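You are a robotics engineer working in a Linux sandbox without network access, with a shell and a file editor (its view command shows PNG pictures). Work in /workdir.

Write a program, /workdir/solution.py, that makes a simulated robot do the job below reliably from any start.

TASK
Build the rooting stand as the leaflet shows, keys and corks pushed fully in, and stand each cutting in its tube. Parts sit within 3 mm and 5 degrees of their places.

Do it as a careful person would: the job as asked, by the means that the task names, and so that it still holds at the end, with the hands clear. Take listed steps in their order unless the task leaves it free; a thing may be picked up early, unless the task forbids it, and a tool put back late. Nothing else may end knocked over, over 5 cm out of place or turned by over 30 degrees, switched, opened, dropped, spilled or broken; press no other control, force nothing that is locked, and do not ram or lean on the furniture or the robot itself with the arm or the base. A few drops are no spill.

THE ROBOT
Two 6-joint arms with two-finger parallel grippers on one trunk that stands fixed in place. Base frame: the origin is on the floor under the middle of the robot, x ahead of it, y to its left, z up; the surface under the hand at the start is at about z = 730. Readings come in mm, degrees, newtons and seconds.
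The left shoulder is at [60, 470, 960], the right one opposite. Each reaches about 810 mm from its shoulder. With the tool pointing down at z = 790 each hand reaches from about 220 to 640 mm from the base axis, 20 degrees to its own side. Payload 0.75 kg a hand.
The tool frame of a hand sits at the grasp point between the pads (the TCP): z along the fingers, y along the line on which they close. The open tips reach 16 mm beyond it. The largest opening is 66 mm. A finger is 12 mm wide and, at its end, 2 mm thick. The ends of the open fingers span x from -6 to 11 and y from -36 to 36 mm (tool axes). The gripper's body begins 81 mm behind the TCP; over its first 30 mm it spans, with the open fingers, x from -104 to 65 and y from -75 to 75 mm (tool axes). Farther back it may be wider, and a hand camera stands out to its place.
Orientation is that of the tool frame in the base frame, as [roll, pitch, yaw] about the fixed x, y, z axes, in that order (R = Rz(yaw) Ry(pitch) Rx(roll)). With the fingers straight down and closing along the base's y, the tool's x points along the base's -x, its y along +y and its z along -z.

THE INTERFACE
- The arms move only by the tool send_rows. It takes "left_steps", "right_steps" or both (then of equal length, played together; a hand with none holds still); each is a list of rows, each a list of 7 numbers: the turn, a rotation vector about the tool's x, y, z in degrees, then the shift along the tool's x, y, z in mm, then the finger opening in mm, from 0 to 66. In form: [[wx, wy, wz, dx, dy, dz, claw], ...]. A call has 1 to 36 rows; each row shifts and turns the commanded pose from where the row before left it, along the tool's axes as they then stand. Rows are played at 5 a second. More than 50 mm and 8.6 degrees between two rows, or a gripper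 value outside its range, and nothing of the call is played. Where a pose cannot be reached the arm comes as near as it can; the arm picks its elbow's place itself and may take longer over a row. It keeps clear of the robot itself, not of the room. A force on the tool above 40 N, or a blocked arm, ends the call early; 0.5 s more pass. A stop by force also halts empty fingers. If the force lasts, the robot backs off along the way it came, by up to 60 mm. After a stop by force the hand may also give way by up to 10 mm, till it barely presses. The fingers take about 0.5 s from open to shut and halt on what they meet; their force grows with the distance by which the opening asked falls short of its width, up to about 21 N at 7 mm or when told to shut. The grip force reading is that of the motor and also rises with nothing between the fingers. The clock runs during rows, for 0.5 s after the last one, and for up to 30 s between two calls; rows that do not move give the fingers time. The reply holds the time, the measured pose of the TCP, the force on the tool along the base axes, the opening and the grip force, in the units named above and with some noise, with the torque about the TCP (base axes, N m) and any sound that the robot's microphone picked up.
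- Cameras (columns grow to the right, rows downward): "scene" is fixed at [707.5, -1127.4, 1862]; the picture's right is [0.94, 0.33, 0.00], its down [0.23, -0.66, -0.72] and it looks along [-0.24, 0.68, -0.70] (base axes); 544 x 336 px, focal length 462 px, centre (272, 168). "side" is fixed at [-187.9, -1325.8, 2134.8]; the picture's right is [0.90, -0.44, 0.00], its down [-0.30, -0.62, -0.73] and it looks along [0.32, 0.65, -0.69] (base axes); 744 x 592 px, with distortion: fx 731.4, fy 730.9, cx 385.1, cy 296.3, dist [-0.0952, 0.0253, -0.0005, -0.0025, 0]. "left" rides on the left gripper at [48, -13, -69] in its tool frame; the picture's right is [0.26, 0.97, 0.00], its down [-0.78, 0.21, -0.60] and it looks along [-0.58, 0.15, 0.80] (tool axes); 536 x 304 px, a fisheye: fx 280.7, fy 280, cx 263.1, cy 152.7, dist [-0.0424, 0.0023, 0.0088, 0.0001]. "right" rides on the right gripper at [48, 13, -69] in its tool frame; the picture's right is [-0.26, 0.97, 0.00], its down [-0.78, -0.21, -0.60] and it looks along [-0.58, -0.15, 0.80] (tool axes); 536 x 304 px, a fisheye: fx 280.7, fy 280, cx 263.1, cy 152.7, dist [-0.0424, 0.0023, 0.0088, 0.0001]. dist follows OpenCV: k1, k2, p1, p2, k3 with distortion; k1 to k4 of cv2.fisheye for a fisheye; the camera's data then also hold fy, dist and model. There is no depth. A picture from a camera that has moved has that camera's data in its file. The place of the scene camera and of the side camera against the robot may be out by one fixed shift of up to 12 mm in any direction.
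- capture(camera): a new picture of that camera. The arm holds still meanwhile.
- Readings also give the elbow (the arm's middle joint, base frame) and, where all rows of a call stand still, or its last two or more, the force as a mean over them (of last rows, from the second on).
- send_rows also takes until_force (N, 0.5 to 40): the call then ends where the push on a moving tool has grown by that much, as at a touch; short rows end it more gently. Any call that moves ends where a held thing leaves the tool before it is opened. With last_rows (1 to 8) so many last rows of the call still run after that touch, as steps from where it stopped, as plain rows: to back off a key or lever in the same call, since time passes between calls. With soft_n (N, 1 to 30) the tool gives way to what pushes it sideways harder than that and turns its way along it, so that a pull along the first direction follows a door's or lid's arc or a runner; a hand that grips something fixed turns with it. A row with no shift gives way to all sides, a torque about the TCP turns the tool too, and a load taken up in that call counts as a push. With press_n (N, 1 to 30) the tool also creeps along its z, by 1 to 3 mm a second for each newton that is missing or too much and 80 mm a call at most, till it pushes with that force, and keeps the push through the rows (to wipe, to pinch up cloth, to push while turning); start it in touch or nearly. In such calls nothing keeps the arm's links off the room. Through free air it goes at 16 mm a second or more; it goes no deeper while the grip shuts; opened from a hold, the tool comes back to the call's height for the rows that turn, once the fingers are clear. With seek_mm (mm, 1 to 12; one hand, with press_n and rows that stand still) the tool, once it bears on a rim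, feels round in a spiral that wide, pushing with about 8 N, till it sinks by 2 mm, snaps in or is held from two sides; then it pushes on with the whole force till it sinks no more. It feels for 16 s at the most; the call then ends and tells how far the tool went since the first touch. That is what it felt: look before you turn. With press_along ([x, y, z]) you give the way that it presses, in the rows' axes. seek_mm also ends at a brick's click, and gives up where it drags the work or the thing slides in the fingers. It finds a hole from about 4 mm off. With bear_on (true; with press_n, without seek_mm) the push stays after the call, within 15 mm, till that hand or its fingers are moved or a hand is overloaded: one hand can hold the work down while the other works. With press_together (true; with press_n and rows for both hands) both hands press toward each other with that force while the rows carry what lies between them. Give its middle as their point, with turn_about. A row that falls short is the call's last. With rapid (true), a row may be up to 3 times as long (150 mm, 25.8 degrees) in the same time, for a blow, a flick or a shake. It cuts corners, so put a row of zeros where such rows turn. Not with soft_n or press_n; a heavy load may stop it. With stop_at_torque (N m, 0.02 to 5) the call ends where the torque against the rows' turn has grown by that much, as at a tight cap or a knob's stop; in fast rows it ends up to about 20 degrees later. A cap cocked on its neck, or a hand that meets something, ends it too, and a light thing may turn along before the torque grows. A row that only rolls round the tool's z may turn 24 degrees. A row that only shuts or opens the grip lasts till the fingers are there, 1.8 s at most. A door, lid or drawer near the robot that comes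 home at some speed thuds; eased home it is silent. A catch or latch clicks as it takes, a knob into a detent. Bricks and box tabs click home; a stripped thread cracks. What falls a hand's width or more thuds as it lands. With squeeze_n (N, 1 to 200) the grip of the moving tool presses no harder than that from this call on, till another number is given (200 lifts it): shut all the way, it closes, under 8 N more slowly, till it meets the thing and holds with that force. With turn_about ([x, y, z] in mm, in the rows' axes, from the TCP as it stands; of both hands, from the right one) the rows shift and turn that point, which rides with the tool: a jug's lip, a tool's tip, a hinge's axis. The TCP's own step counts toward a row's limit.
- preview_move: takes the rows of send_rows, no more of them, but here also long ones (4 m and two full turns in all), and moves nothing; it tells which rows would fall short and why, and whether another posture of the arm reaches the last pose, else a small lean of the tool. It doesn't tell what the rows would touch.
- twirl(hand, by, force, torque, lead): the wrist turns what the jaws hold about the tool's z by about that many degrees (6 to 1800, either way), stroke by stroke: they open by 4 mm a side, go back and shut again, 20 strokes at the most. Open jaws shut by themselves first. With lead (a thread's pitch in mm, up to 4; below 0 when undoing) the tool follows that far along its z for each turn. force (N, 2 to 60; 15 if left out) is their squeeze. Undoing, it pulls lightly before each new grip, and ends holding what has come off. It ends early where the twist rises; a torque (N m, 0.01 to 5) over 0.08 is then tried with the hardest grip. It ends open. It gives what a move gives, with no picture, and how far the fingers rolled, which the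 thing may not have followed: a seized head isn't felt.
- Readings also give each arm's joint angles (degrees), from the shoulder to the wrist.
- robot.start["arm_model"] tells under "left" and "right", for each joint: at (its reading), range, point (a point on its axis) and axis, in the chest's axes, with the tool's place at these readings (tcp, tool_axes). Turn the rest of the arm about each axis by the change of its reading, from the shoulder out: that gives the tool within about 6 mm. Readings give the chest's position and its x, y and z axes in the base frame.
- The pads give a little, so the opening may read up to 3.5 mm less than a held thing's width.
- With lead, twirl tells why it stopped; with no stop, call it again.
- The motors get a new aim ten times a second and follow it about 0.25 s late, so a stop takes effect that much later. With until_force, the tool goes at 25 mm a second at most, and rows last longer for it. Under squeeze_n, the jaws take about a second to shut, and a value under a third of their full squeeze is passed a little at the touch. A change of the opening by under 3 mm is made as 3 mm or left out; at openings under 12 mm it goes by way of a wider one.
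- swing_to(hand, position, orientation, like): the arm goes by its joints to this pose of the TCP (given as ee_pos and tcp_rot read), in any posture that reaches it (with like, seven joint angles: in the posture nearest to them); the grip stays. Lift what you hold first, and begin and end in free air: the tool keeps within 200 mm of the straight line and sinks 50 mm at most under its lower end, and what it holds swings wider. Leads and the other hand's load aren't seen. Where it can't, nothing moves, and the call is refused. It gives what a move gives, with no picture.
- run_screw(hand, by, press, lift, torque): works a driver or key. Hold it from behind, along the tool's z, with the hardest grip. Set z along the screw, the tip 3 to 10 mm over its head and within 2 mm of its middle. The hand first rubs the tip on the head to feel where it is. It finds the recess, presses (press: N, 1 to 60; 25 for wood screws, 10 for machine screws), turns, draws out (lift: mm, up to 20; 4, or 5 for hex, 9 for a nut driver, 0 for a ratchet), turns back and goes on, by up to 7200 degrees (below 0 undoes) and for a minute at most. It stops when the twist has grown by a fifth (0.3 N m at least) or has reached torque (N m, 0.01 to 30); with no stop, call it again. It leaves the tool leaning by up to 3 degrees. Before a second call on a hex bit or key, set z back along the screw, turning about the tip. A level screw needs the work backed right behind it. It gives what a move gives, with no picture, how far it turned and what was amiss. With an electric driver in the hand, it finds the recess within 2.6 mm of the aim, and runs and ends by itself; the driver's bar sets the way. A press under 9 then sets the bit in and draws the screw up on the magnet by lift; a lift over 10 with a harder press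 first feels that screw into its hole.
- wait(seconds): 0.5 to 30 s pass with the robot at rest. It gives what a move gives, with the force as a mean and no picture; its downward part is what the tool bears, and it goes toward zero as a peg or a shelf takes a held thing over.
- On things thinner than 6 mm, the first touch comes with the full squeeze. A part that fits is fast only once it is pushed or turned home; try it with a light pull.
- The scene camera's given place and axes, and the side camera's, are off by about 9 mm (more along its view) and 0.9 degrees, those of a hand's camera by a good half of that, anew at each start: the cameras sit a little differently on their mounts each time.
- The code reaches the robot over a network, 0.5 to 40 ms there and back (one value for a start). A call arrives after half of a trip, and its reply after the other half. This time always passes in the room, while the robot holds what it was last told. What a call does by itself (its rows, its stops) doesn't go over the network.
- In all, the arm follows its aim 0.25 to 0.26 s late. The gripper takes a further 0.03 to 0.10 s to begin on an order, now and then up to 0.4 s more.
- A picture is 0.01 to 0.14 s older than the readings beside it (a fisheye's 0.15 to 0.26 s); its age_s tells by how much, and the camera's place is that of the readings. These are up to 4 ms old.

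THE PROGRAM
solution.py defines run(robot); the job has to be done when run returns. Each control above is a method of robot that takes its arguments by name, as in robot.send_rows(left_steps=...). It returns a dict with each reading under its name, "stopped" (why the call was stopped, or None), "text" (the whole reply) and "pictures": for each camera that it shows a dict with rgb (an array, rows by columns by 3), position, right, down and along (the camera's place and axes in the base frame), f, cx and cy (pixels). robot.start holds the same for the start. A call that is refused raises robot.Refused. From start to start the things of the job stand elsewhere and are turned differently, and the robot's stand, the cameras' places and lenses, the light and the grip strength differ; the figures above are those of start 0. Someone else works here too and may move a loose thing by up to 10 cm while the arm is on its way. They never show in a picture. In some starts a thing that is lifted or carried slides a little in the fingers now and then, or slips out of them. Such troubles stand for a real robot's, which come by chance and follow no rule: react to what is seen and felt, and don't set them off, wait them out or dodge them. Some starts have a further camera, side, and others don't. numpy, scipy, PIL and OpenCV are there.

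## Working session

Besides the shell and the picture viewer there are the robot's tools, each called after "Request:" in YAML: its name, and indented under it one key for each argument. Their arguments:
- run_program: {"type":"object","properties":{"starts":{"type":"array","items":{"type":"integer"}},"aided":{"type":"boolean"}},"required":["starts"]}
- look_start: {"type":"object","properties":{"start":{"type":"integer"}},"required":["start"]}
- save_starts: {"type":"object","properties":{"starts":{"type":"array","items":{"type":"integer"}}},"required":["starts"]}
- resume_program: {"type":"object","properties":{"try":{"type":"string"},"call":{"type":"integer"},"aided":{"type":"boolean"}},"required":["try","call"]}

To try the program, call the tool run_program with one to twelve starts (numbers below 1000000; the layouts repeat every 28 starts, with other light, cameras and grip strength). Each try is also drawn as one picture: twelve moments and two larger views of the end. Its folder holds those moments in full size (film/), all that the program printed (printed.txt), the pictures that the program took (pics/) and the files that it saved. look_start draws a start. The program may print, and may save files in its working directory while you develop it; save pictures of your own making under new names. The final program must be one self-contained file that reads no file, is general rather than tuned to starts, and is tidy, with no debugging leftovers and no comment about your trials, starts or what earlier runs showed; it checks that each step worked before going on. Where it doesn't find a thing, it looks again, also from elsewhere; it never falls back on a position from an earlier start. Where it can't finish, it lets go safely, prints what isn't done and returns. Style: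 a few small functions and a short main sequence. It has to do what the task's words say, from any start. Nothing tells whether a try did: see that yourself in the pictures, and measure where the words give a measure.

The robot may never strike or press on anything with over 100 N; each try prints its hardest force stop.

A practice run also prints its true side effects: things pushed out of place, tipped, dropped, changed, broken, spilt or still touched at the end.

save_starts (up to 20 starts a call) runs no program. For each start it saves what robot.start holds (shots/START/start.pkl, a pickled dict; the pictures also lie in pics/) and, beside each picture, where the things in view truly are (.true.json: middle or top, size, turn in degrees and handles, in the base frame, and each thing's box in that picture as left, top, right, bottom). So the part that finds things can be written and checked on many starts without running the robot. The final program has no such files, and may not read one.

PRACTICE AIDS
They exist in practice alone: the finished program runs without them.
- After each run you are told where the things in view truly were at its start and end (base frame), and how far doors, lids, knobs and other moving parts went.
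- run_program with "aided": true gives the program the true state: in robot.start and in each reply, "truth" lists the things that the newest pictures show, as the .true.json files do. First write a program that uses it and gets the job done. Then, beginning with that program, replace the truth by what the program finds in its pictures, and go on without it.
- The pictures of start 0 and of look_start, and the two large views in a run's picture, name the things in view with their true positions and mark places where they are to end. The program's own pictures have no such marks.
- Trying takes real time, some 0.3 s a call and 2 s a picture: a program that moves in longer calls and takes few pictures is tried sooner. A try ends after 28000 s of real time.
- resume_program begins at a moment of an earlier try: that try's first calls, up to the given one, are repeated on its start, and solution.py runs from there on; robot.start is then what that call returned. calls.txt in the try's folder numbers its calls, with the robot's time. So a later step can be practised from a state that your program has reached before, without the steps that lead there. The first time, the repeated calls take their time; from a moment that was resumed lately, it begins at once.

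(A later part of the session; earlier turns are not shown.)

```bash
cd /workdir; cat src/a_geom.py src/b_parts.py
```

```text
"""Builds the rooting stand: finds the parts with the hand cameras and fits them one by one.

Lengths are in mm and angles in radians; a pose is a 4x4 matrix in the robot's base frame.
"""
import itertools
from collections import namedtuple
from contextlib import suppress

import cv2
import numpy as np
from numpy.linalg import inv, norm
from scipy.spatial import ConvexHull
from scipy.spatial.transform import Rotation

DEG = np.pi / 180
TABLE = 730.0


class Failed(Exception):
    """Something has not worked; the step can be begun again."""


# ---------------------------------------------------------------- poses

def pose(turn=(0, 0, 0), place=(0, 0, 0)):
    """Pose from a rotation (vector or matrix) and a place."""
    M = np.eye(4)
    M[:3, :3] = turn if np.ndim(turn) == 2 else cv2.Rodrigues(np.array(turn, float))[0]
    M[:3, 3] = place
    return M


def shift(x=0, y=0, z=0):
    return pose(place=(x, y, z))


def turn(x=0, y=0, z=0):
    return pose((x, y, z))


def spin(axis, angles):
    """Turns about one of the three axes, by one angle or an array of them."""
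    M = np.tile(np.eye(4), (*np.shape(angles), 1, 1))
    i, j = (axis + 1) % 3, (axis + 2) % 3
    M[..., i, i] = M[..., j, j] = np.cos(angles)
    M[..., j, i], M[..., i, j] = np.sin(angles), -np.sin(angles)
    return M


def circle(count):
    return spin(2, np.arange(count) * 2 * np.pi / count)


def apply(M, points):
    """The points as placed by a pose, or by each of an array of poses."""
    points = np.asarray(points)
    return points @ M[..., :3, :3].swapaxes(-1, -2) + (M[..., None, :3, 3] if M.ndim > 2 else M[:3, 3])


def rotvec(M):
    return Rotation.from_matrix(M[:3, :3]).as_rotvec()


def glide(start, end, count):
    """So many poses in even steps from the start to the end, with the end."""
    D = inv(start) @ end
    return np.array([start @ pose(rotvec(D) * t, D[:3, 3] * t) for t in np.arange(1, count + 1) / count])


def unit(v):
    return v / (norm(v, axis=-1, keepdims=True) + 1e-9)


def adjoint(M):
    """Takes a small (shift, turn) in the frame M to one about the base origin."""
    R = M[:3, :3]
    A = np.zeros((6, 6))
    A[:3, :3] = A[3:, 3:] = R
    A[:3, 3:] = np.cross(M[:3, 3], R.T).T
    return A


class Slack:
    """An uncertain small shift and turn in a chain of poses, with its spread in mm and degrees."""

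    def __init__(self, mm=0, degrees=0):
        self.x = np.zeros(6)
        self.keep(mm, degrees)

    def keep(self, mm, degrees):
        """Takes the present value as the expected one, with a new spread."""
        self.expected = self.x
        self.spread = np.r_[np.ones(3) * mm, np.ones(3) * degrees * DEG]

    @property
    def pose(self):
        return pose(self.x[3:], self.x[:3])


def follow(chain):
    """The pose at the end of a chain of poses and slacks, and the frame of each slack."""
    M, frames = np.eye(4), {}
    for link in chain:
        if isinstance(link, Slack):
            M = frames[link] = M @ link.pose
        else:
            M = M @ link
    return M, frames


# ---------------------------------------------------------------- shapes

BEVELS = unit(np.array([d for d in itertools.product(range(-2, 3), repeat=3) if 2 in np.abs(d)]))


def box(x0, x1, y0, y1, z0, z1):
    return np.array(list(itertools.product((x0, x1), (y0, y1), (z0, z1))), float)


def squared(*levels):
    """Corners of a piece given by (z, half length, half width) at some heights."""
    return np.concatenate([box(-a, a, -b, b, z, z)[::2] for z, a, b in levels])


def turned(*levels):
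    """Corners of a round piece given by (z, radius) at some heights."""
    a = np.arange(32) * np.pi / 16
    return np.concatenate([np.c_[r * np.cos(a), r * np.sin(a), z + 0 * a] for z, r in levels])


def hull_edges(hull, step):
    """Rows of (point, direction, the normals of both faces) along the edges of a convex piece."""
    rows = []
    for i, k in np.ndindex(hull.neighbors.shape):
        j = hull.neighbors[i, k]
        n1, n2 = hull.equations[i, :3], hull.equations[j, :3]
        if i < j and n1 @ n2 < .9995:
            a, b = hull.points[np.delete(hull.simplices[i], k)]
            n = max(1, round(norm(b - a) / step))
            along = a + (np.arange(n)[:, None] + .5) / n * (b - a)
            rows.append(np.c_[along, np.tile(np.r_[unit(np.cross(n1, n2)), n1, n2], (n, 1))])
    return np.concatenate(rows)


class Solid:
    """Convex pieces less convex holes, with points along the edges that a camera may see."""

    def __init__(self, pieces, holes=(), step=2.5):
        hulls = [ConvexHull(p) for p in (*pieces, *holes)]
        planes = [np.unique(h.equations.round(5), axis=0) for h in hulls]
        self.pieces, self.holes = planes[:len(pieces)], planes[len(pieces):]
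        self.bevelled = [np.r_[p, np.c_[BEVELS, -(corners @ BEVELS.T).max(0)]] for p, corners in zip(planes, pieces)]
        self.corners = np.concatenate(pieces)
        self.low, self.high = self.corners.min(0), self.corners.max(0)
        edges = [hull_edges(h, step) for h in hulls]
        self.piece_middle = np.concatenate([h.points.mean(0) + 0 * e[:, :3] for h, e in zip(hulls, edges)])
        self.frames = [e[::4, :3] for e in edges[:len(pieces)]]
        outer = np.concatenate([np.full(len(e), i < len(pieces)) for i, e in enumerate(edges)])
        P, D, N1, N2 = np.split(np.concatenate(edges), 4, 1)
        around = np.arange(16) * np.pi / 8 + .1
        filled = sum(self.distance(P + .3 * (np.cos(a) * N1 + np.sin(a) * np.cross(D, N1))) < 0 for a in around)
        smooth = (N1 * N2).sum(1) > .93
        keep = np.where(smooth, outer & (abs(self.distance(P)) < .05), filled % 8 > 0)
        self.P, self.D, self.N1, self.N2, self.smooth = (a[keep] for a in (P, D, N1, N2, smooth))
        self.piece_middle = self.piece_middle[keep]
        self.jutting = (outer & (filled < 8) | smooth)[keep]

    def distance(self, points, closely=False):
        """Signed distance of points from the surface; off the corners it is too small, unless reckoned closely."""
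        flat = points.reshape(-1, 3).T
        d = np.min([(p[:, :3] @ flat + p[:, 3:]).max(0) for p in (self.bevelled if closely else self.pieces)], 0)
        for p in self.holes:
            d = np.maximum(d, -(p[:, :3] @ flat + p[:, 3:]).max(0))
        return d.reshape(points.shape[:-1])

    def hides(self, points, eye):
        """Which points lie behind this solid, seen from the eye."""
        u = unit(eye - points) + 1e-9
        a, b = (self.low - points) / u, (self.high - points) / u
        near = np.maximum(np.minimum(a, b).max(1), .4)
        far = np.minimum(np.maximum(a, b).min(1), norm(eye - points, axis=1))
        hit = far > near + .3
        if hit.any():
            t = near[hit, None] + (far - near)[hit, None] * np.linspace(.1, .99, 14) ** 1.6
            hit[hit] = self.distance(points[hit, None] + u[hit, None] * t[..., None]).min(1) < -.03
        return hit

    def facing(self, eyes):
        """How far each eye lies in front of the two faces at each edge point."""
        return [eyes @ N.T - (self.P * N).sum(1) for N in (self.N1, self.N2)]

    def edges(self, eye, rim_only):
        """Points and directions of the edges and rounded outlines that face the eye."""
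        a, b = self.facing(eye)
        keep = np.where(self.smooth | rim_only, a * b < 0, ~self.jutting | (a > 0) | (b > 0))
        return self.P[keep], self.D[keep] * np.sign(b[keep, None])


# ---------------------------------------------------------------- parts

SOCKETS = (-52, 0, 52)
MORTISES = (-95, 95)
FINGER = [np.r_[box(-.5, 9.6, -.6, .2, 13, 13), box(-16, 18, 3.4, 20.5, -31.4, -31.4)],
          np.r_[box(-16, 18, 3.4, 20.5, -31.4, -31.4), box(-27, 29, 3.4, 27, -61, -51)]]


def finger_pieces(opening):
    """Corners of both fingertips, then of both fingers' roots, in the tool's frame."""
    return [(piece + [0, opening / 2, 0]) * [1, side, 1] for piece in FINGER for side in (1, -1)]


def plate(width, height, slot, depth):
    sockets = [turned((max(height - 12, 0), 13.4), (height, 13.4)) + [x, 0, 0] for x in SOCKETS]
    slots = [box(x - 6.45, x + 6.45, -slot / 2, slot / 2, height - depth, height) for x in MORTISES]
    return Solid([box(-115, 115, -width / 2, width / 2, 0, height)], sockets + slots)


class Kind:
    """What like parts share. A part's origin is the middle of its foot, as it stands when fitted."""

    def __init__(self, name, colour, solid, symmetry=1, lies=(), falls=(), bulk=None, hull=None, mark=None, fixture=False):
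        self.name, self.colour, self.solid, self.bulk = name, colour, solid, bulk or solid
        self.glass, self.symmetries = colour == "glass", circle(symmetry)
        corners = solid.corners if mark is None else mark
        self.middle, self.extent = (corners.min(0) + corners.max(0)) / 2, np.ptp(corners, axis=0)
        self.size = norm(self.extent)
        self.hull = hull or Solid([corners], step=self.size / 30)
        self.all_rests = np.array([turn(*np.radians(r)) for r in ((0, 0, 0), *lies, *falls)])
        self.rests = self.all_rests[:1 + len(lies)]
        self.headings = spin(2, np.array([-.2, 0, .2])) if fixture else circle(24)
        self.perch = (0, 0) if fixture else (12, 12) if bulk else (0, 14)

    def allow_falls(self):
        """From now on, such parts are also looked for as they may lie after a fall."""
        self.rests, self.perch = self.all_rests, (0, 14)

    def tilts(self, poses):
        """About which axes such a part may be turned: what stands on its foot stands level."""
        free = (poses[..., 2, 2] < .999) | (self is KEY)
        return np.stack([free, free, free | True], -1)


BASE = Kind("base", "wood", plate(76, 20, 26.7, 15), 2)
WIDE_RAIL = Kind("wide rail", "wood", plate(54, 10, 38.7, 10), 2)
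NARROW_RAIL = Kind("narrow rail", "dark wood", plate(44, 10, 26.7, 10), 2)
UPRIGHT = Kind("upright", "wood", Solid(
    [squared((0, 4.5, 11.5), (2, 6, 13), (98.8, 6, 13), (100.8, 4.4, 11.4)), box(-6, 6, -26, 26, 14.4, 36.4),
     box(-6, 6, -19, 19, 30, 69)], [box(-6, 6, -5.55, 5.55, 80, 91.1)]), 2, falls=[(0, 90, 0)])
KEY = Kind("key", "brown", Solid(
    [box(-22.3, -5.8, -6.8, 6.8, 0, 21.8), np.r_[box(-7, 20.8, -5, 5, 0, 9.9), box(22.3, 22.3, -3.5, 3.5, 1.3, 8.5)]]),
    1, [(90, 0, 0), (-90, 0, 0)], [(0, -90, 0), (180, -15, 0)])
TUBE = Kind("tube", "glass", Solid([turned((0, 9), (5, 12.8), (100, 12.8))], [turned((-2000, 9), (100, 11.3))]),
            24, [(0, 55, 0), (0, 89, 0)])
END_FOR_END = shift(z=100) @ turn(x=np.pi)
CORK = Kind("cork", "wood", Solid(
    [turned((0, 8.9), (10.6, 10.8)), turned((10.3, 14.4), (21, 14.4))], [turned((18.6, 4), (21, 6.3))]),
    24, [(0, 62, 0)], [(180, 0, 0)])
STEM = turned((0, 2.8), (142, 2.8))
LEAVES = squared((126, 4, 1), (142, 24, 2), (172, 4, 2))
CROWN = squared((127, 4, 3), (140, 25, 5), (158, 27, 5), (175, 10, 4))
CUTTINGS = [Kind(f"{c} cutting", c, Solid([STEM]), 2, (), [(90, 0, 0)], Solid([STEM, CROWN]), Solid([STEM, LEAVES]), LEAVES)
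            for c in ("green", "purple", "red")]
BARE_STEM = Solid([turned((112, 2.8), (136, 2.8))], step=1.5)
MAT = box(-164, 164, -106, 106, 0, 8)
LEFT_MAT = Kind("mat with the holder", "mat", Solid(
    [box(-164, 164, -107.5, 107.5, 0, 8), box(6, 138, -95, -63, 7, 13)]
    + [box(x - 19.5, x + 19.5, -91.7, -66.3, 12, 27) for x in (28, 116)]), mark=MAT, fixture=True)
RIGHT_MAT = Kind("mat with the racks", "mat", Solid(
    [box(-164.5, 164.5, -104.5, 104.5, 0, 8), box(-119.4, 80.6, 47.4, 91.4, 7, 34), box(-139, 139, -84.5, -48.3, 7, 44.5)],
    [turned((12, 13.4), (34, 13.4)) + [x - 19.4, 69.4, 0] for x in (-68, 0, 68)]), mark=MAT, fixture=True)
TRAY = Kind("tray", "brown", Solid([box(-150, 150, -110, 110, 0, 38)]), fixture=True)
SHEET = pose((0, 30 * DEG, 0), (0, 0, 2))
LEAFLET = Kind("leaflet", "brown", Solid([np.r_[apply(SHEET, box(0, 1, -210, 210, 0, 297)), box(0, 150, -210, 210, 0, 0)]]),
               mark=apply(SHEET, box(0, 1, -190, -11, 17, 77)), fixture=True)
GAP = Kind("gap before the table", "", Solid([box(-140, 0, y, y + 100, -2, -1) for y in range(-500, 600, 100)], step=10))
CLUTTER = Kind("other things", "", Solid([box(x, x + 110, 140, 300, 0, 60) for x in range(-190, 250, 110)], step=10))

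# Where a part may be pinched: the point, the degrees from its y at which the fingers close, and the width there.
PINCHES = {
    BASE: [((x, 25.7, 17), 0, 24.6) for x in SOCKETS] + [((26, 0, 17), 90, 25.2)],
    UPRIGHT: [((0, 0, 58), 0, 38), ((0, 0, 58), 90, 12)],
    WIDE_RAIL: [((0, 0, 7), 0, 54)],
    NARROW_RAIL: [((0, 0, 7), 0, 44)],
    KEY: [((-14, 0, 14), 0, 13.6), ((-14, 0, 19), 90, 16.5)],
    TUBE: [((0, 0, z), 0, 25.6) for z in (89, 55, 10)],
    CORK: [((0, 0, 16.5), 0, 28.6)],
    **{kind: [((0, y, 104), angle, 5.6) for y, angle in ((0, 90), (2.5, 90), (-2.5, 90), (0, 70), (0, 110), (0, 50), (0, 130))]
       for kind in CUTTINGS}}

# How a part may be put down on the way: its turns about x and y on the table, and holes in the racks.
SET_DOWN = {KEY: [(0, 0), (25, 0), (-25, 0), (90, 0), (-90, 0)], TUBE: [(0, 90), (0, 72)],
            CORK: [(0, 0), (0, 62)]}
RACK_HOLES = {TUBE: [(x - 19.4, 69.4, 12) for x in (-68, 0, 68)],
              **{kind: [(x, -66.4, 12) for x in (-98, 0, 98)] for kind in CUTTINGS}}


class Part:
    """A thing that lies loose, or that is carried by an arm or by another part."""

    def __init__(self, kind, M, holder=None):
        self.kind, self.match, self.likeness, self.score = kind, 0, 0, 0
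        self.give, self.origin, self.misses, self.right_way = 0, None, [], 0
        self.put(M, holder)

    def put(self, M, holder=None, mm=(4, 4, 2), degrees=(1, 1, 4), pivot=None):
        """Sets the pose, and how far it may be out along and about the pivot's axes."""
        pivot = shift(*apply(M, self.kind.middle)) if pivot is None else pivot
        self.holder, self.slack = holder, Slack(mm, degrees)
        self.links = [inv(holder.pose) @ pivot if holder else pivot, self.slack, inv(pivot) @ M]

    def chain_in(self, view):
        if self.holder is view.arm:
            return view.hand_chain + self.links
        return self.chain

    def pose_in(self, view):
        return follow(self.chain_in(view))[0]

    @property
    def chain(self):
        return (self.holder.chain if self.holder else []) + self.links

    @property
    def pose(self):
        return follow(self.chain)[0]

    @property
    def middle(self):
        return apply(self.pose, self.kind.middle)

    @property
    def seen(self):
        """Whether the pictures of the last fit bear this pose out."""
        return self.score > (.6 if self.kind in CUTTINGS else .8 if self.kind is CORK else .74) and self.likeness > .12

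    def covers(self, point):
        return self.kind.hull.distance(apply(inv(self.pose), point)) < 6
```

```bash
cd /workdir; cat src/c_view.py src/d_arm.py
```

```text
# ---------------------------------------------------------------- pictures

# Middle and spread of log(red / green), log(blue / green) and log(green), counted from the table's.
COLOURS = {"table": ((0, 0, -.1), (.07, .1, .8)), "grey": ((.12, .21, -.5), (.07, .09, .4)),
           "wood": ((.39, -.23, -.2), (.15, .19, .7)), "dark wood": ((.41, .03, -.65), (.2, .2, .65)),
           "ground": ((.08, .1, -.35), (.2, .25, .7)),
           "brown": ((.55, -.15, -.6), (.35, .6, 1.2)), "green": ((-.3, -.65, -.4), (.25, .4, .9)),
           "purple": ((.62, .7, -1.1), (.3, .35, 1)), "red": ((1.2, .15, -1.3), (.5, .3, 1)),
           "black": ((.15, .15, -1.9), (.3, .3, 1.2))}


class View:
    """A hand camera's picture, with the chain of poses that leads to the hand."""

    def __init__(self, picture, arm):
        self.arm, self.opening, self.blockers = arm, arm.width, arm.partner.body
        self.hand_slack = Slack(.4, .1)
        self.hand_chain = [*arm.chain, self.hand_slack]
        self.chain = [*self.hand_chain, *arm.mount]
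        self.focal = np.array([picture["f"], picture["fy"]])
        self.centre = np.array([picture["cx"], picture["cy"]])
        self.lens = np.r_[picture["dist"][::-1], 1]
        self.rgb = cv2.GaussianBlur(picture["rgb"].astype(np.float32), (0, 0), .6)
        self.shades = {}
        self.update()
        self.mask_fingers()

    def update(self):
        self.pose = follow(self.chain)[0]
        self.hand = follow(self.hand_chain)[0]
        self.eye = self.pose[:3, 3]

    def mask_fingers(self):
        """Marks the pixels that neither a finger nor the picture's border spoils."""
        self.free = np.zeros(self.rgb.shape[:2], np.uint8)
        self.free[4:-4, 4:-4] = 1
        for piece in finger_pieces(self.opening):
            pixels = self.project(apply(self.hand, piece))
            cv2.fillConvexPoly(self.free, cv2.convexHull(pixels.round().astype(np.int32)), 0)
        self.free = cv2.erode(self.free, np.ones((7, 7), np.uint8))

    def tones(self):
        red, green, blue = cv2.split(np.log(self.rgb + 6))
        return np.dstack([red - green, blue - green, green])

    def shade(self, colour):
        """How much each pixel is of this colour (0 to 255). Glass is what slightly tints the table or a mat."""
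        if colour not in self.shades:
            tones = self.tones() - self.arm.table_tone
            if colour == "glass":
                cyan = cv2.GaussianBlur(.57 * tones[..., 1] - tones[..., 0], (0, 0), .7)
                plain = np.float32(abs(cyan) < .04)
                cyan -= cv2.blur(cyan * plain, (61, 61)) / (cv2.blur(plain, (61, 61)) + .05)
                share = np.clip(np.maximum(cyan, -.6 * cyan) / .04 - .25, 0, 1)
            elif colour == "mat":
                share = .5 + self.shade("grey") / 510 - self.shade("table") / 510
            else:
                middle, spread = COLOURS[colour]
                share = 1 / (1 + (((tones - middle) / spread) ** 2).sum(2) ** 3)
            self.shades[colour] = (255 * share).astype(np.uint8)
        return self.shades[colour]

    def grain(self, blur):
        """How clearly the picture changes along one direction at each pixel, as cosine and sine of twice its angle."""
        if blur not in self.shades:
            dy, dx = np.gradient(np.log(self.rgb + 25), axis=(0, 1))
            sums = np.dstack([(dx * dx - dy * dy).sum(2), 2 * (dx * dy).sum(2), (dx * dx + dy * dy).sum(2)])
            sums = cv2.GaussianBlur(sums * self.free[..., None] / np.sqrt(sums[..., 2:] + 1e-3), (0, 0), blur)
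            self.shades[blur] = sums[..., :2] / (sums[..., 2:] + .03 / blur)
        return self.shades[blur]

    def runs_along(self, pixels, next_pixels, blur):
        """How well the picture's edges run from each pixel toward the next (-1 to 1)."""
        x, y = np.moveaxis(unit(next_pixels - pixels), -1, 0)
        return (sample(self.grain(blur), pixels) * np.stack([y * y - x * x, -2 * x * y], -1)).sum(-1) * sample(self.free, pixels)

    def unexplained(self, parts, ground_only):
        """Marks the free pixels that none of these parts covers."""
        mask = self.free * (self.shade("ground") > 128 if ground_only else np.uint8(1))
        for part in parts:
            for frame in part.kind.solid.frames[part.kind.colour == "mat":]:
                points = apply(part.pose_in(self), frame)
                if (ahead := (points - self.eye) @ self.pose[:3, 2] > 0).any():
                    cv2.fillConvexPoly(mask, cv2.convexHull(self.project(points[ahead]).round().astype(np.int32)), 0)
        return cv2.erode(mask, np.ones((5, 5), np.uint8))

    def project(self, points):
        C = (points - self.eye) @ self.pose[:3, :3]
        r = np.hypot(C[..., 0], C[..., 1]) + 1e-9
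        a = np.minimum(np.arctan2(r, C[..., 2]), 1.5)
        return C[..., :2] * (a * np.polyval(self.lens, a * a) / r)[..., None] * self.focal + self.centre

    def ray(self, pixels):
        u = (pixels - self.centre) / self.focal
        a = bent = norm(u, axis=-1, keepdims=True)
        for _ in range(5):
            a = bent / np.polyval(self.lens, a * a)
        return np.concatenate([unit(u) * np.sin(a), np.cos(a)], -1) @ self.pose[:3, :3].T

    def normals(self, points, directions):
        """Pixels of edge points, and the picture directions across the edges."""
        pixels = self.project(points)
        return pixels, unit(self.project(points + .2 * directions) - pixels)[..., ::-1] * [1, -1]

    def edge_offsets(self, pixels, across, reach, colour, faint=False):
        """How far across each expected edge the picture has one (or this colour ends), and how sure that is."""
        s = np.linspace(-1, 1, 25) * max(3.5, 2.5 * reach)
        line = pixels[:, None] + across[:, None] * s[:, None]
        image = self.shade(colour) if colour else self.rgb
        values = sum(sample(image, line + t * across[:, None, ::-1] * [1, -1]) / 3 for t in (-1.3, 0, 1.3))
        fall = values[:, :-2] - values[:, 2:]
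        slope = np.maximum(fall, 0) if colour else norm(fall, axis=2) / (s[2] - s[0])
        a, b, c = slope[:, :-2], slope[:, 1:-1], slope[:, 2:]
        at = s[2:-2] + (s[1] - s[0]) * np.clip((a - c) / np.minimum(2 * (a - 2 * b + c), -1e-9), -1, 1)
        contrast = (b / (800 if colour else values[:, 2:-2].mean(2) + 25)) ** 2
        weight = ((b > a) & (b >= c)) * contrast / (contrast + (.001 if faint else .007)) * np.exp(-.5 * (at / reach) ** 2)
        total = weight.sum(1) + 1e-9
        return (weight * at).sum(1) / total, total / (total + .15)


def sample(image, pixels):
    """The image's values at any array of pixels; zero outside."""
    flat = np.zeros((-(-pixels[..., 0].size // 1024), 1024, 2), np.float32)
    flat.reshape(-1, 2)[:pixels[..., 0].size] = pixels.reshape(-1, 2)
    values = cv2.remap(image, flat, None, cv2.INTER_LINEAR).reshape(-1, *image.shape[2:])
    return values[:pixels[..., 0].size].reshape(*pixels.shape[:-1], *image.shape[2:])


def seen_edges(view, part, others, rim_only=False):
    """The part's edge points and directions that nothing hides in this view."""
    M = part.pose_in(view)
    P, D = (part.kind.hull if rim_only else part.kind.solid).edges(apply(inv(M), view.eye), rim_only)
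    keep = sample(view.free, view.project(apply(M, P))) > 0 if part.kind.name != "finger" else P[:, 2] > -29
    for other in (*others, *view.blockers):
        if keep.any() and not other.kind.glass and not (rim_only and other is part):
            back = inv(other.pose_in(view))
            keep[keep] = ~other.kind.solid.hides(apply(back @ M, P[keep]), apply(back, view.eye))
    return P[keep], D[keep]


def adjust(views, parts, slacks, others=(), reaches=(3, 2, 2, 1.5, 1.5, 1, 1, 1), roughly=False):
    """Sets the slacks so that the parts' edges meet those in the pictures; gives how well they do (0 to 1)."""
    columns = {s: slice(6 * i, 6 * i + 6) for i, s in enumerate(slacks)}
    spread = np.concatenate([s.spread for s in slacks]) + 1e-6
    for step, reach in enumerate(reaches):
        if step % 3 == 0:
            edges = {(v, p): seen_edges(v, p, {*parts, *others}, roughly) for v in views for p in parts}
        H, g = np.diag(spread ** -2), np.concatenate([s.expected - s.x for s in slacks]) / spread ** 2
        found = [np.zeros(3)]
        for (view, part), (P, D) in edges.items():
            if len(P) < 6:
                continue
            M, part_frames = follow(part.chain_in(view))
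            P = apply(M, P)
            pixels, across = view.normals(P, D @ M[:3, :3].T)
            offset, weight = view.edge_offsets(pixels, across, reach, roughly and part.kind.colour, part.kind.glass)
            found.append(weight * np.exp(-.5 * offset ** 2))
            pull = np.stack([((view.project(P + e) - pixels) * across).sum(1) for e in np.eye(3) * .01], 1) / .01
            A = np.zeros((6, len(g)))
            for sign, frames in ((1, part_frames), (-1, follow(view.chain)[1])):
                for slack in frames.keys() & columns.keys():
                    A[:, columns[slack]] += sign * adjoint(frames[slack])
            J = np.c_[pull, np.cross(P, pull)]
            weighted = J.T * weight / (1 + reach) ** 2
            H += A.T @ (weighted @ J) @ A
            g += A.T @ (weighted @ offset)
        change = np.linalg.solve(H * spread * spread[:, None], g * spread) * spread
        for slack in slacks:
            slack.x = slack.x + change[columns[slack]]
        for view in views:
            view.update()
    return np.concatenate(found).mean()


# ---------------------------------------------------------------- arms

SHOULDERS = {"left": (60.3, 469.7, 959.8), "right": (60.3, -469.7, 959.8)}
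LINKS = ((0, 0, 0), (0, 0, 0), (59.5, 0, 300), (0, 0, 299.7), (0, 0, 0), (0, 0, 199.6))
AXES = (2, 1, 1, 2, 1, 2)
JOINT_LOW = np.radians([-120, -60, 17, -130, 12, -170])
JOINT_HIGH = np.radians([120, 70, 165, 130, 124, 170])
JOINT_PLAY = np.radians([.16, .9, .48, .15, .22, .17])

HAND_BULK = Kind("hand", "", Solid([np.r_[box(-1, 10, -16, 16, 13, 13), box(-27, 29, -42, 42, -78, -60)],
                                    box(-104, 70, -75, 75, -135, -78), box(-50, 50, -50, 50, -250, -135)], step=50))
FOREARM = Kind("forearm", "", Solid([box(-45, 45, -45, 45, -40, 330)], step=50))


def tool_pose(side, joints, count=6):
    """The tool's pose, or that of the link after so many joints."""
    M = shift(*SHOULDERS[side])
    for i, (link, axis) in enumerate(zip(LINKS[:count], AXES)):
        M = M @ shift(*link) @ spin(axis, joints[..., i])
    return M


def joints_for(side, M):
    """Joint angles for tool poses; a pose out of reach gives a straight elbow."""
    x, y, z = np.moveaxis(M[..., :3, 3] - LINKS[5][2] * M[..., :3, 2] - SHOULDERS[side], -1, 0)
    upper, fore, crook = norm(LINKS[2]), LINKS[3][2], np.arctan2(LINKS[2][0], LINKS[2][2])
    bend = np.arccos(np.clip((x * x + y * y + z * z - upper ** 2 - fore ** 2) / (2 * upper * fore), -1, 1))
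    waist = np.arctan2(y, x)
    lean = np.arctan2(np.hypot(x, y), z) - np.arctan2(fore * np.sin(bend), upper + fore * np.cos(bend))
    W = spin(1, -lean - bend) @ spin(2, -waist) @ M
    return np.stack([waist, lean - crook, bend + crook, np.arctan2(W[..., 1, 2], W[..., 0, 2]),
                     np.arccos(np.clip(W[..., 2, 2], -1, 1)), np.arctan2(W[..., 2, 1], -W[..., 2, 0])], -1)


def sag(joints):
    """How far the arm's weight draws each joint from its aim."""
    upper, fore, hand = np.sin([joints[..., 1] + .2, joints[..., 1:3].sum(-1), joints[..., [1, 2, 4]].sum(-1)])
    return np.stack([0 * hand, .85 * upper + .55 * fore + .15 * hand, .25 * fore + .07 * hand, 0 * hand, .4 * hand, 0 * hand], -1) * DEG


def camera_pose(picture):
    axes = np.c_[picture["right"], picture["down"], picture["along"]]
    return pose(Rotation.from_matrix(axes).as_matrix(), picture["position"])


class Arm:
    """One arm. Its poses are true ones: the joints' readings plus offsets that the pictures give."""

    def __init__(self, robot, side, sounds):
        self.robot, self.side, self.sounds, self.partner = robot, side, sounds, self
        self.offsets = [Slack(0, np.eye(3)[axis] * d) for axis, d in zip(AXES, (.5, .5, .5, 2, 2, 3))]
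        self.mount = [inv(self.read_pose(robot.start)) @ camera_pose(robot.start["pictures"][side]), Slack(5, .4)]
        self.take(robot.start)
        self.aim, self.aim_known, self.opening = self.reading - sag(self.reading), True, 66

    def read_pose(self, reply):
        rotation = Rotation.from_euler("xyz", reply[f"{self.side}_tcp_rot"], degrees=True)
        return pose(rotation.as_matrix(), reply[f"{self.side}_ee_pos"])

    def take(self, reply):
        self.reading = joints_for(self.side, self.read_pose(reply))
        self.force, self.posture = np.array(reply[f"{self.side}_contact_force"]), list(reply[f"{self.side}_joint angles"])
        self.width, self.partner.width = (reply[f"{arm.side}_gripper_width"] for arm in (self, self.partner))
        self.sounds += (reply.get("heard") or "").replace(",", " ").split()

    @property
    def joints(self):
        return self.reading + [s.x.sum() for s in self.offsets]

    @property
    def pose(self):
        return tool_pose(self.side, self.joints)

    @property
    def chain(self):
        links = [(shift(*link) @ spin(axis, q), s) for link, axis, q, s in zip(LINKS, AXES, self.reading, self.offsets)]
        return [shift(*SHOULDERS[self.side]), *itertools.chain(*links)]

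    @property
    def body(self):
        return [Part(HAND_BULK, self.pose), Part(FOREARM, tool_pose(self.side, self.joints, 3))]

    def look(self):
        picture = self.robot.capture(camera=self.side)["pictures"][self.side]
        self.reading = joints_for(self.side, camera_pose(picture) @ inv(self.mount[0]))
        return View(picture, self)

    def send(self, aims, **options):
        """Plays a row for each of these aims of the joints; tells whether all were played."""
        aims = sweep(self.side, [self.aim, *aims], 46, 8)
        for start in range(0, len(aims), 36):
            poses = tool_pose(self.side, np.array([self.aim, *aims[start:start + 36]]))
            rows = [np.r_[rotvec(D) / DEG, D[:3, 3], self.opening].tolist() for D in inv(poses[:-1]) @ poses[1:]]
            reply = self.robot.send_rows(**{f"{self.side}_steps": rows}, **options)
            self.take(reply)
            self.aim = aims[start:start + 36][-1]
            if reply["stopped"] or "out of reach" in reply["text"] or "press_n" in options:
                self.aim, self.aim_known = self.reading - sag(self.reading), False
                return False
        return True

    def follow(self, path, touching=False, **options):
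        """Goes through joint angles, leading each joint by the play of its friction."""
        path = np.array([self.joints, *path])
        earlier = path[np.maximum(np.arange(1, len(path)) - 2, 0)]
        lead = JOINT_PLAY * np.clip((path[1:] - earlier) / (.12 * DEG), -1, 1)
        aims = path[1:] + self.reading - self.joints - sag(path[1:]) + lead
        done = self.send([*aims, aims[-1]], **options)
        if done and not touching and norm(self.force) < 22:
            self.correct_aim(lead[-1])
        return done

    def correct_aim(self, lead):
        """The robot doesn't tell its aim, so it is reckoned from where the joints come to rest in free air."""
        off, moved = self.reading - sag(self.reading) + lead - self.aim, abs(lead) / JOINT_PLAY
        usual = .4 * DEG + JOINT_PLAY * (1.5 - .5 * moved)
        self.aim = self.aim + np.clip(.4 * moved * off, off - usual, off + usual)

    def renew_aim(self):
        """Gives the robot the aim outright, if a press or a stop has left it unknown."""
        if not self.aim_known:
            M = tool_pose(self.side, self.aim)
            angles = Rotation.from_matrix(M[:3, :3]).as_euler("xyz", degrees=True)
            with suppress(self.robot.Refused):
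                self.take(self.robot.swing_to(hand=self.side, position=M[:3, 3].tolist(), orientation=angles.tolist(), like=self.posture))
                self.aim_known = True

    def line(self, target, step=10, **options):
        """Goes straight to a pose of the tool."""
        D = inv(self.pose) @ target
        count = int(max(norm(D[:3, 3]) / step, norm(rotvec(D)) / (4 * DEG))) + 1
        return self.follow(joints_for(self.side, glide(self.pose, target, count)), **options)

    def miss(self, target):
        """How far the fingertips and what lies around them are from a pose."""
        return norm(apply(self.pose - target, box(-40, 40, 0, 0, 0, 50)), axis=1).max()

    def settle(self, target, tolerance, tries=5):
        """Goes to a pose, again and again till it is this near or clearly held up; gives what is missing."""
        for i in range(tries):
            if not self.line(target) or not tolerance < self.miss(target) < (7 if i else 15):
                break
        return self.miss(target)

    def grip(self, opening, force=200):
        if opening != self.opening:
            self.opening = float(opening)
            self.send([self.aim] * 4, squeeze_n=force)


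def sweep(side, corners, mm=34, degrees=6.8):
    """Joint angles in small steps along straight lines in joint space."""
    path = []
    for a, b in zip(corners, corners[1:]):
        M = tool_pose(side, np.linspace(a, b, 11))
        D = inv(M[:-1]) @ M[1:]
        pace = max(norm(D[:, :3, 3], axis=1).max() / mm, Rotation.from_matrix(D[:, :3, :3]).magnitude().max() / DEG / degrees)
        path += list(np.linspace(a, b, int(max(10 * pace, abs(b - a).max() / DEG / degrees)) + 2)[1:])
```

```bash
cd /workdir; cat src/e_find.py
```

```text
# ---------------------------------------------------------------- finding things

RANDOM = np.random.default_rng(0)


def likeness(kind, poses, masks, blur=0):
    """For each pose, how much more of the kind's colour lies inside its outline than around it.

    With a blur, it also counts how well the outline runs along the pictures' edges.
    """
    hull, sums, along = kind.hull, np.zeros((3, 2, len(poses))), 0
    fraction = np.arange(len(hull.P)) * .618 % 1
    for view, mask in masks.items():
        a, b = hull.facing(apply(inv(poses), [view.eye])[:, 0])
        rim = np.flatnonzero(a * b < 0)
        which, edge = np.divmod(rim, len(hull.P))
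        outward = unit(abs(b.flat[rim])[:, None] * hull.N1[edge] + abs(a.flat[rim])[:, None] * hull.N2[edge])
        P, t = hull.P[edge], fraction[edge, None]
        points = [P + (hull.piece_middle[edge] - P) * (.05 + .7 * t * t), P + outward * (1 + 9 * t * t), P, P + hull.D[edge]]
        pixels = view.project(np.einsum("nij,knj->kni", poses[which, :3, :3], points[:4 if blur else 2]) + poses[which, :3, 3])
        if blur:
            along += np.bincount(which, view.runs_along(*pixels[2:], blur), len(poses))
        seen = sample(mask, pixels[:2]) * min(1, 250 / norm(poses[:, :3, 3].mean(0) - view.eye))
        for i, values in enumerate((seen * sample(view.shade(kind.colour), pixels[:2]) / 255, seen, 0 * seen + 1)):
            sums[i] += [np.bincount(which, v, len(poses)) for v in values]
    inside, around = sums[0] / (sums[1] + .08 * sums[2] + 1)
    return inside - around + 2.5 * along / (sums[2, 0] + 1)


def resting(kind, turns, middles):
    """Poses with these turns and middles, lifted or lowered to lie on the table or a little above it."""
    poses = turns.copy()
    poses[:, :3, 3] = middles - apply(turns, [kind.middle])[:, 0]
    foot = apply(poses, kind.solid.corners)[..., 2].min(1)
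    poses[:, 2, 3] += np.clip(foot, *np.add(TABLE, kind.perch)) - foot
    return poses


def blobs(kind, views, masks, area, count):
    """The places where all views show a patch of the kind's colour."""
    x, y = np.meshgrid(np.arange(*area[:2], 4.), np.arange(*area[2:], 4.))
    width = np.median(kind.extent) / 4
    heights = resting(kind, kind.rests, np.zeros(3))[:, 2] @ [*kind.middle, 1]
    found = []
    for z in np.unique((heights // 6) * 6 + 3 + np.ptp(kind.perch) // 2):
        pixels = [v.project(np.dstack([x, y, z + 0 * x])) for v in views]
        seen = np.array([sample(m, p) for m, p in zip(masks.values(), pixels)], float)
        share = sum(sample(v.shade(kind.colour), p) * s for v, p, s in zip(views, pixels, seen))
        share /= seen.sum(0) + .08 * len(views)
        patch = cv2.GaussianBlur(share, (0, 0), width / 4) - cv2.GaussianBlur(share, (0, 0), width)
        peaks = patch >= cv2.dilate(patch, np.ones((7, 7)))
        found += zip(patch[peaks], x[peaks], y[peaks], itertools.repeat(z))
    places = []
    for _, *place in sorted(found, reverse=True):
        if len(places) < count and all(norm(np.subtract(place, p)) > 25 for p in places):
            places.append(np.array(place))
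    return places


def scatter(kind, poses, step, count):
    """The poses, each with random neighbours that are off by about this share of the kind's size."""
    poses = poses.repeat(count, 0)
    steps = RANDOM.normal(size=(len(poses), 6)) * step * (np.arange(len(poses)) % count > 0)[:, None]
    turns = np.tile(np.eye(4), (len(poses), 1, 1))
    turns[:, :3, :3] = Rotation.from_rotvec(steps[:, 3:] * kind.tilts(poses) * 1.5).as_matrix() @ poses[:, :3, :3]
    middles = kind.middle + steps[:, None, :3] * (kind.extent + kind.size / 5)
    return resting(kind, turns, apply(poses, middles)[:, 0])


def climb(kind, turns, place, masks, steps, by_edges=False):
    """The likeliest pose near these turns and this place, by ever smaller random steps, with its likeness."""
    poses = scatter(kind, resting(kind, turns, place), 1.5 * steps[0], 1 + int(1200 * steps[0]) // len(turns))
    for step in steps:
        blur = by_edges * (5 if step > .04 else 3)
        best = np.argsort(-likeness(kind, poses, masks, blur))[:2 + int(step * 50)]
        poses = scatter(kind, poses[best], step, 12)
    scores = likeness(kind, poses, masks, blur)
    return scores.max(), poses[scores.argmax()]


def best_views(views, place, count=8):
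    """The nearest views that show this place."""
    around = place + box(-20, 20, -20, 20, -5, 15)
    return sorted(views, key=lambda v: norm(v.eye - place) / (sample(v.free, v.project(around)).mean() + .01))[:count]


def search(kind, views, known, area, count=1, sure=True):
    """Parts of this kind in the area that no known part accounts for, the likeliest first."""
    masks = {v: v.unexplained([] if kind in CUTTINGS else known, kind.glass) for v in views}
    guesses = []
    for place in blobs(kind, views, masks, area, 3 * count + 3):
        near = {v: masks[v] for v in best_views(views, place)}
        turns = (kind.headings[:, None] @ kind.rests).reshape(-1, 4, 4)
        guesses.append((*climb(kind, turns, place, near, (.1, .08, .06, .04)), near))
    found = []
    for score, M, near in sorted(guesses, key=lambda g: -g[0]):
        middle = apply(M, kind.middle)
        if len(found) < count and score > .1 and not any(p.covers(middle) for p in found):
            starts = [headings @ rest for rest in kind.rests for headings in np.array_split(kind.headings, 2)]
            poses = [climb(kind, turns, middle, near, np.geomspace(.08, .015, 7), sure)[1] for turns in starts]
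            part = max((refit(kind, M, near, known) for M in poses), key=lambda p: p.score if sure else p.match + p.likeness)
            if (part.seen or not sure) and not any(p.covers(part.middle) for p in found):
                found.append(part)
    return found


def refit(kind, M, masks, known):
    """The part whose edges fit best near this pose, with a score for how well the pictures bear it out."""
    part = Part(kind, M)
    part.put(M, mm=4, degrees=kind.tilts(M) * 8 + (2 if kind in CUTTINGS else .05))
    part.match = adjust(list(masks), [part], [part.slack], known, np.geomspace(3, 1, 9))
    part.likeness = likeness(kind, part.pose[None], masks)[0]
    edges = {v: seen_edges(v, part, [part, *known]) for v in masks}
    along = sum(len(P) * alignment(v, P, D, part.pose[None], 1.5)[0] for v, (P, D) in edges.items() if len(P))
    part.score = 1.3 * along / (10 + sum(len(P) for P, _ in edges.values())) + (part.match + part.likeness) / 2
    return part


def alignment(view, points, directions, poses, blur):
    """For each pose, how well these edges run along those of the picture."""
    pixels, next_pixels = (view.project(apply(poses, P)) for P in (points, points + .2 * directions))
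    return view.runs_along(pixels, next_pixels, blur).sum(1) / (sample(view.free, pixels).sum(1) + .3 * len(points) + 1e-9)


def slips(group, views, frame, spread, others):
    """Some moves in the plane of the frame's x and y after which these parts' edges lie well in the pictures."""
    outlines = {}
    for view in views:
        edges = [(inv(frame) @ part.pose, *seen_edges(view, part, others)) for part in group]
        P = np.concatenate([apply(M, P) for M, P, _ in edges])
        D = np.concatenate([D @ M[:3, :3].T for M, _, D in edges])
        if len(P) > 10:
            outlines[view] = P[::1 + len(P) // 150], D[::1 + len(P) // 150]
    for share in (.3, .6, 1, 2) if outlines else ():
        best = np.zeros((1, 3))
        for step, blur, count in ((share, 5, 700), (.25, 3, 30), (.12, 3, 30), (.06, 1.5, 30)):
            best = (best[:8, None] + RANDOM.normal(size=(count, 3)) * step).reshape(-1, 3)
            moves = spin(2, best[:, 2] * spread[2] * DEG)
            moves[:, :2, 3] = best[:, :2] * spread[:2]
            scores = np.mean([alignment(v, *outline, frame @ moves, blur) for v, outline in outlines.items()], 0)
            order = np.argsort(.008 * (best ** 2).sum(1) - scores)
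            best = best[order]
        yield frame @ moves[order[0]] @ inv(frame), .01 + .008 * (best[0] ** 2).sum()


def track(group, views, others, frame, spread, mm, degrees, enough):
    """Fits the group's first part anew, with what it carries. Unless it matches well enough, it may have slipped."""
    part, before, fits = group[0], group[0].pose, []
    slacks = [*(p.slack for p in group[1:]), *(v.hand_slack for v in views[:-1])]

    def restore(M, values):
        part.put(M, part.holder)
        for slack, x in zip(slacks, values):
            slack.x = x
        for view in views:
            view.update()

    values = [s.x for s in slacks]
    for move, doubt in itertools.chain([(np.eye(4), 0)], slips(group, views, frame, spread, others)):
        part.put(move @ before, part.holder, mm, degrees, move @ frame)
        match = adjust(views, group, [part.slack, *slacks], others, np.geomspace(4, 1, 9))
        fits.append((match - doubt, part.pose, [s.x for s in slacks]))
        restore(before, values)
        if match > enough:
            break
    part.match, *best = max(fits, key=lambda fit: fit[0])
    restore(*best)


def shows(part, place, views):
    """Whether the pictures show that a part is there in the stand, and not just edges like its own."""
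    masks = {v: v.free for v in views}
    if part.kind in CUTTINGS:
        stem = Kind("stem", part.kind.colour, BARE_STEM, hull=BARE_STEM)
        return likeness(stem, place @ np.array([shift(x - 4, y - 4) for x, y in np.ndindex(9, 9)]), masks).max() > .15
    if part.kind is CORK:
        return likeness(CORK, part.pose[None], masks)[0] > .12
    return part.match > (.65 if part.kind is KEY else .6)


def closed_look(end, view):
    """How much this end of a tube looks closed: seen from the side, a thin dark line runs across the glass there."""
    eye = apply(inv(end), view.eye)
    y, z = np.meshgrid(np.linspace(-7, 7, 9), np.arange(-4, 7, .5))
    points = np.dstack([np.sign(eye[2]) * np.sqrt(144 - y * y), y, z])
    pixels = view.project(apply(end @ turn(z=np.arctan2(eye[1], eye[0])), points))
    steps = np.median(np.diff(np.log(sample(view.rgb, pixels) + 10), axis=0), 1)
    steps -= np.median(steps, 0)
    line = np.mean(abs(steps).sum(0) - abs(steps.sum(0)))
    return np.clip(line - .1, -.15, .15) * np.interp(unit(eye)[2], (-.5, -.25, .3, .6), (0, 1, 1, 0)) * sample(view.free, pixels).min()


def learn_colours(arm, views):
    """Finds the table's tone in the arm's camera: the commonest of the greenest pixels."""
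    tones = np.concatenate([v.tones()[v.free > 0][::20] for v in views])
    greenness = -tones[:, :2].sum(1)
    arm.table_tone = np.median(tones[abs(greenness - np.percentile(greenness, 90)) < .06], 0)


def fit_fingers(arm, views):
    """Finds where the camera sits on the hand from the fingers in its pictures."""
    fingers = [Part(Kind("finger", "black", Solid([tip])), arm.pose, arm) for tip in finger_pieces(views[0].opening)[:2]]
    adjust(views, fingers, arm.mount[1:], reaches=np.geomspace(25, 3, 12), roughly=True)
    adjust(views, fingers, arm.mount[1:], reaches=np.geomspace(3, 1, 6))
    arm.mount[1].keep(.3, .4)
    for view in views:
        view.mask_fingers()


def level(part, height, mm=6, degrees=3):
    """Takes the part as standing level at this height over the table."""
    M = part.pose
    flat = pose((0, 0, np.arctan2(M[1, 0], M[0, 0])), (*M[:2, 3], TABLE + height))
    part.put(flat, mm=(mm, mm, .2), degrees=(.02, .02, degrees))
    return part


def table_edge(views):
    """The x at which the table begins."""
    x, y = np.meshgrid(np.arange(180., 360), np.arange(-400., 450, 10))
    pixels = [v.project(np.dstack([x, y, TABLE + 0 * x])) for v in views]
    votes = sum(sample(v.free, p) * (sample(np.maximum(v.shade("table"), v.shade("grey")), p) - 128.) for v, p in zip(views, pixels))
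    return np.percentile(x[0, np.cumsum(votes, 1).argmin(1)], 30)


def calibrate(arms, views):
    """Finds the joints' offsets and the cameras' places from the large flat things, and gives those things."""
    def likeliest(kind, known, area):
        found = search(kind, views, known, area, sure=False)
        if not found:
            raise Failed(f"the {kind.name} isn't to be seen")
        return found[0]

    for arm in arms:
        own = [v for v in views if v.arm is arm]
        learn_colours(arm, own)
        fit_fingers(arm, own)
    slacks = [s for arm in arms for s in (*arm.offsets, arm.mount[1])]
    parts = [level(likeliest(BASE, [], (280, 680, -160, 260)), 0, 15, 6)]
    adjust(views, parts, slacks + [parts[0].slack], reaches=np.geomspace(20, 3, 15), roughly=True)
    adjust(views, parts, slacks + [parts[0].slack], reaches=np.geomspace(4, 1.5, 9))
    y = parts[0].middle[1]
    for kind, height, area in ((WIDE_RAIL, 8, (300, 680, y + 60, 560)), (NARROW_RAIL, 8, (300, 680, y + 60, 560)),
                               (LEFT_MAT, 0, (300, 680, y + 60, 560)), (RIGHT_MAT, 0, (300, 680, -440, y - 60))):
        parts.append(level(likeliest(kind, parts, area), height))
    slacks += [p.slack for p in parts]
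    adjust(views, parts, slacks, reaches=np.geomspace(10, 3, 6), roughly=True)
    adjust(views, parts, slacks, reaches=np.geomspace(4, 1.5, 9))
    adjust(views, parts, slacks + [v.hand_slack for v in views], reaches=(1.5, 1, 1, 1, 1, 1))
    if min(adjust(views, [part], [part.slack], parts, (1,)) for part in parts) < .55:
        raise Failed("the pictures of the table don't fit together")
    return parts
```

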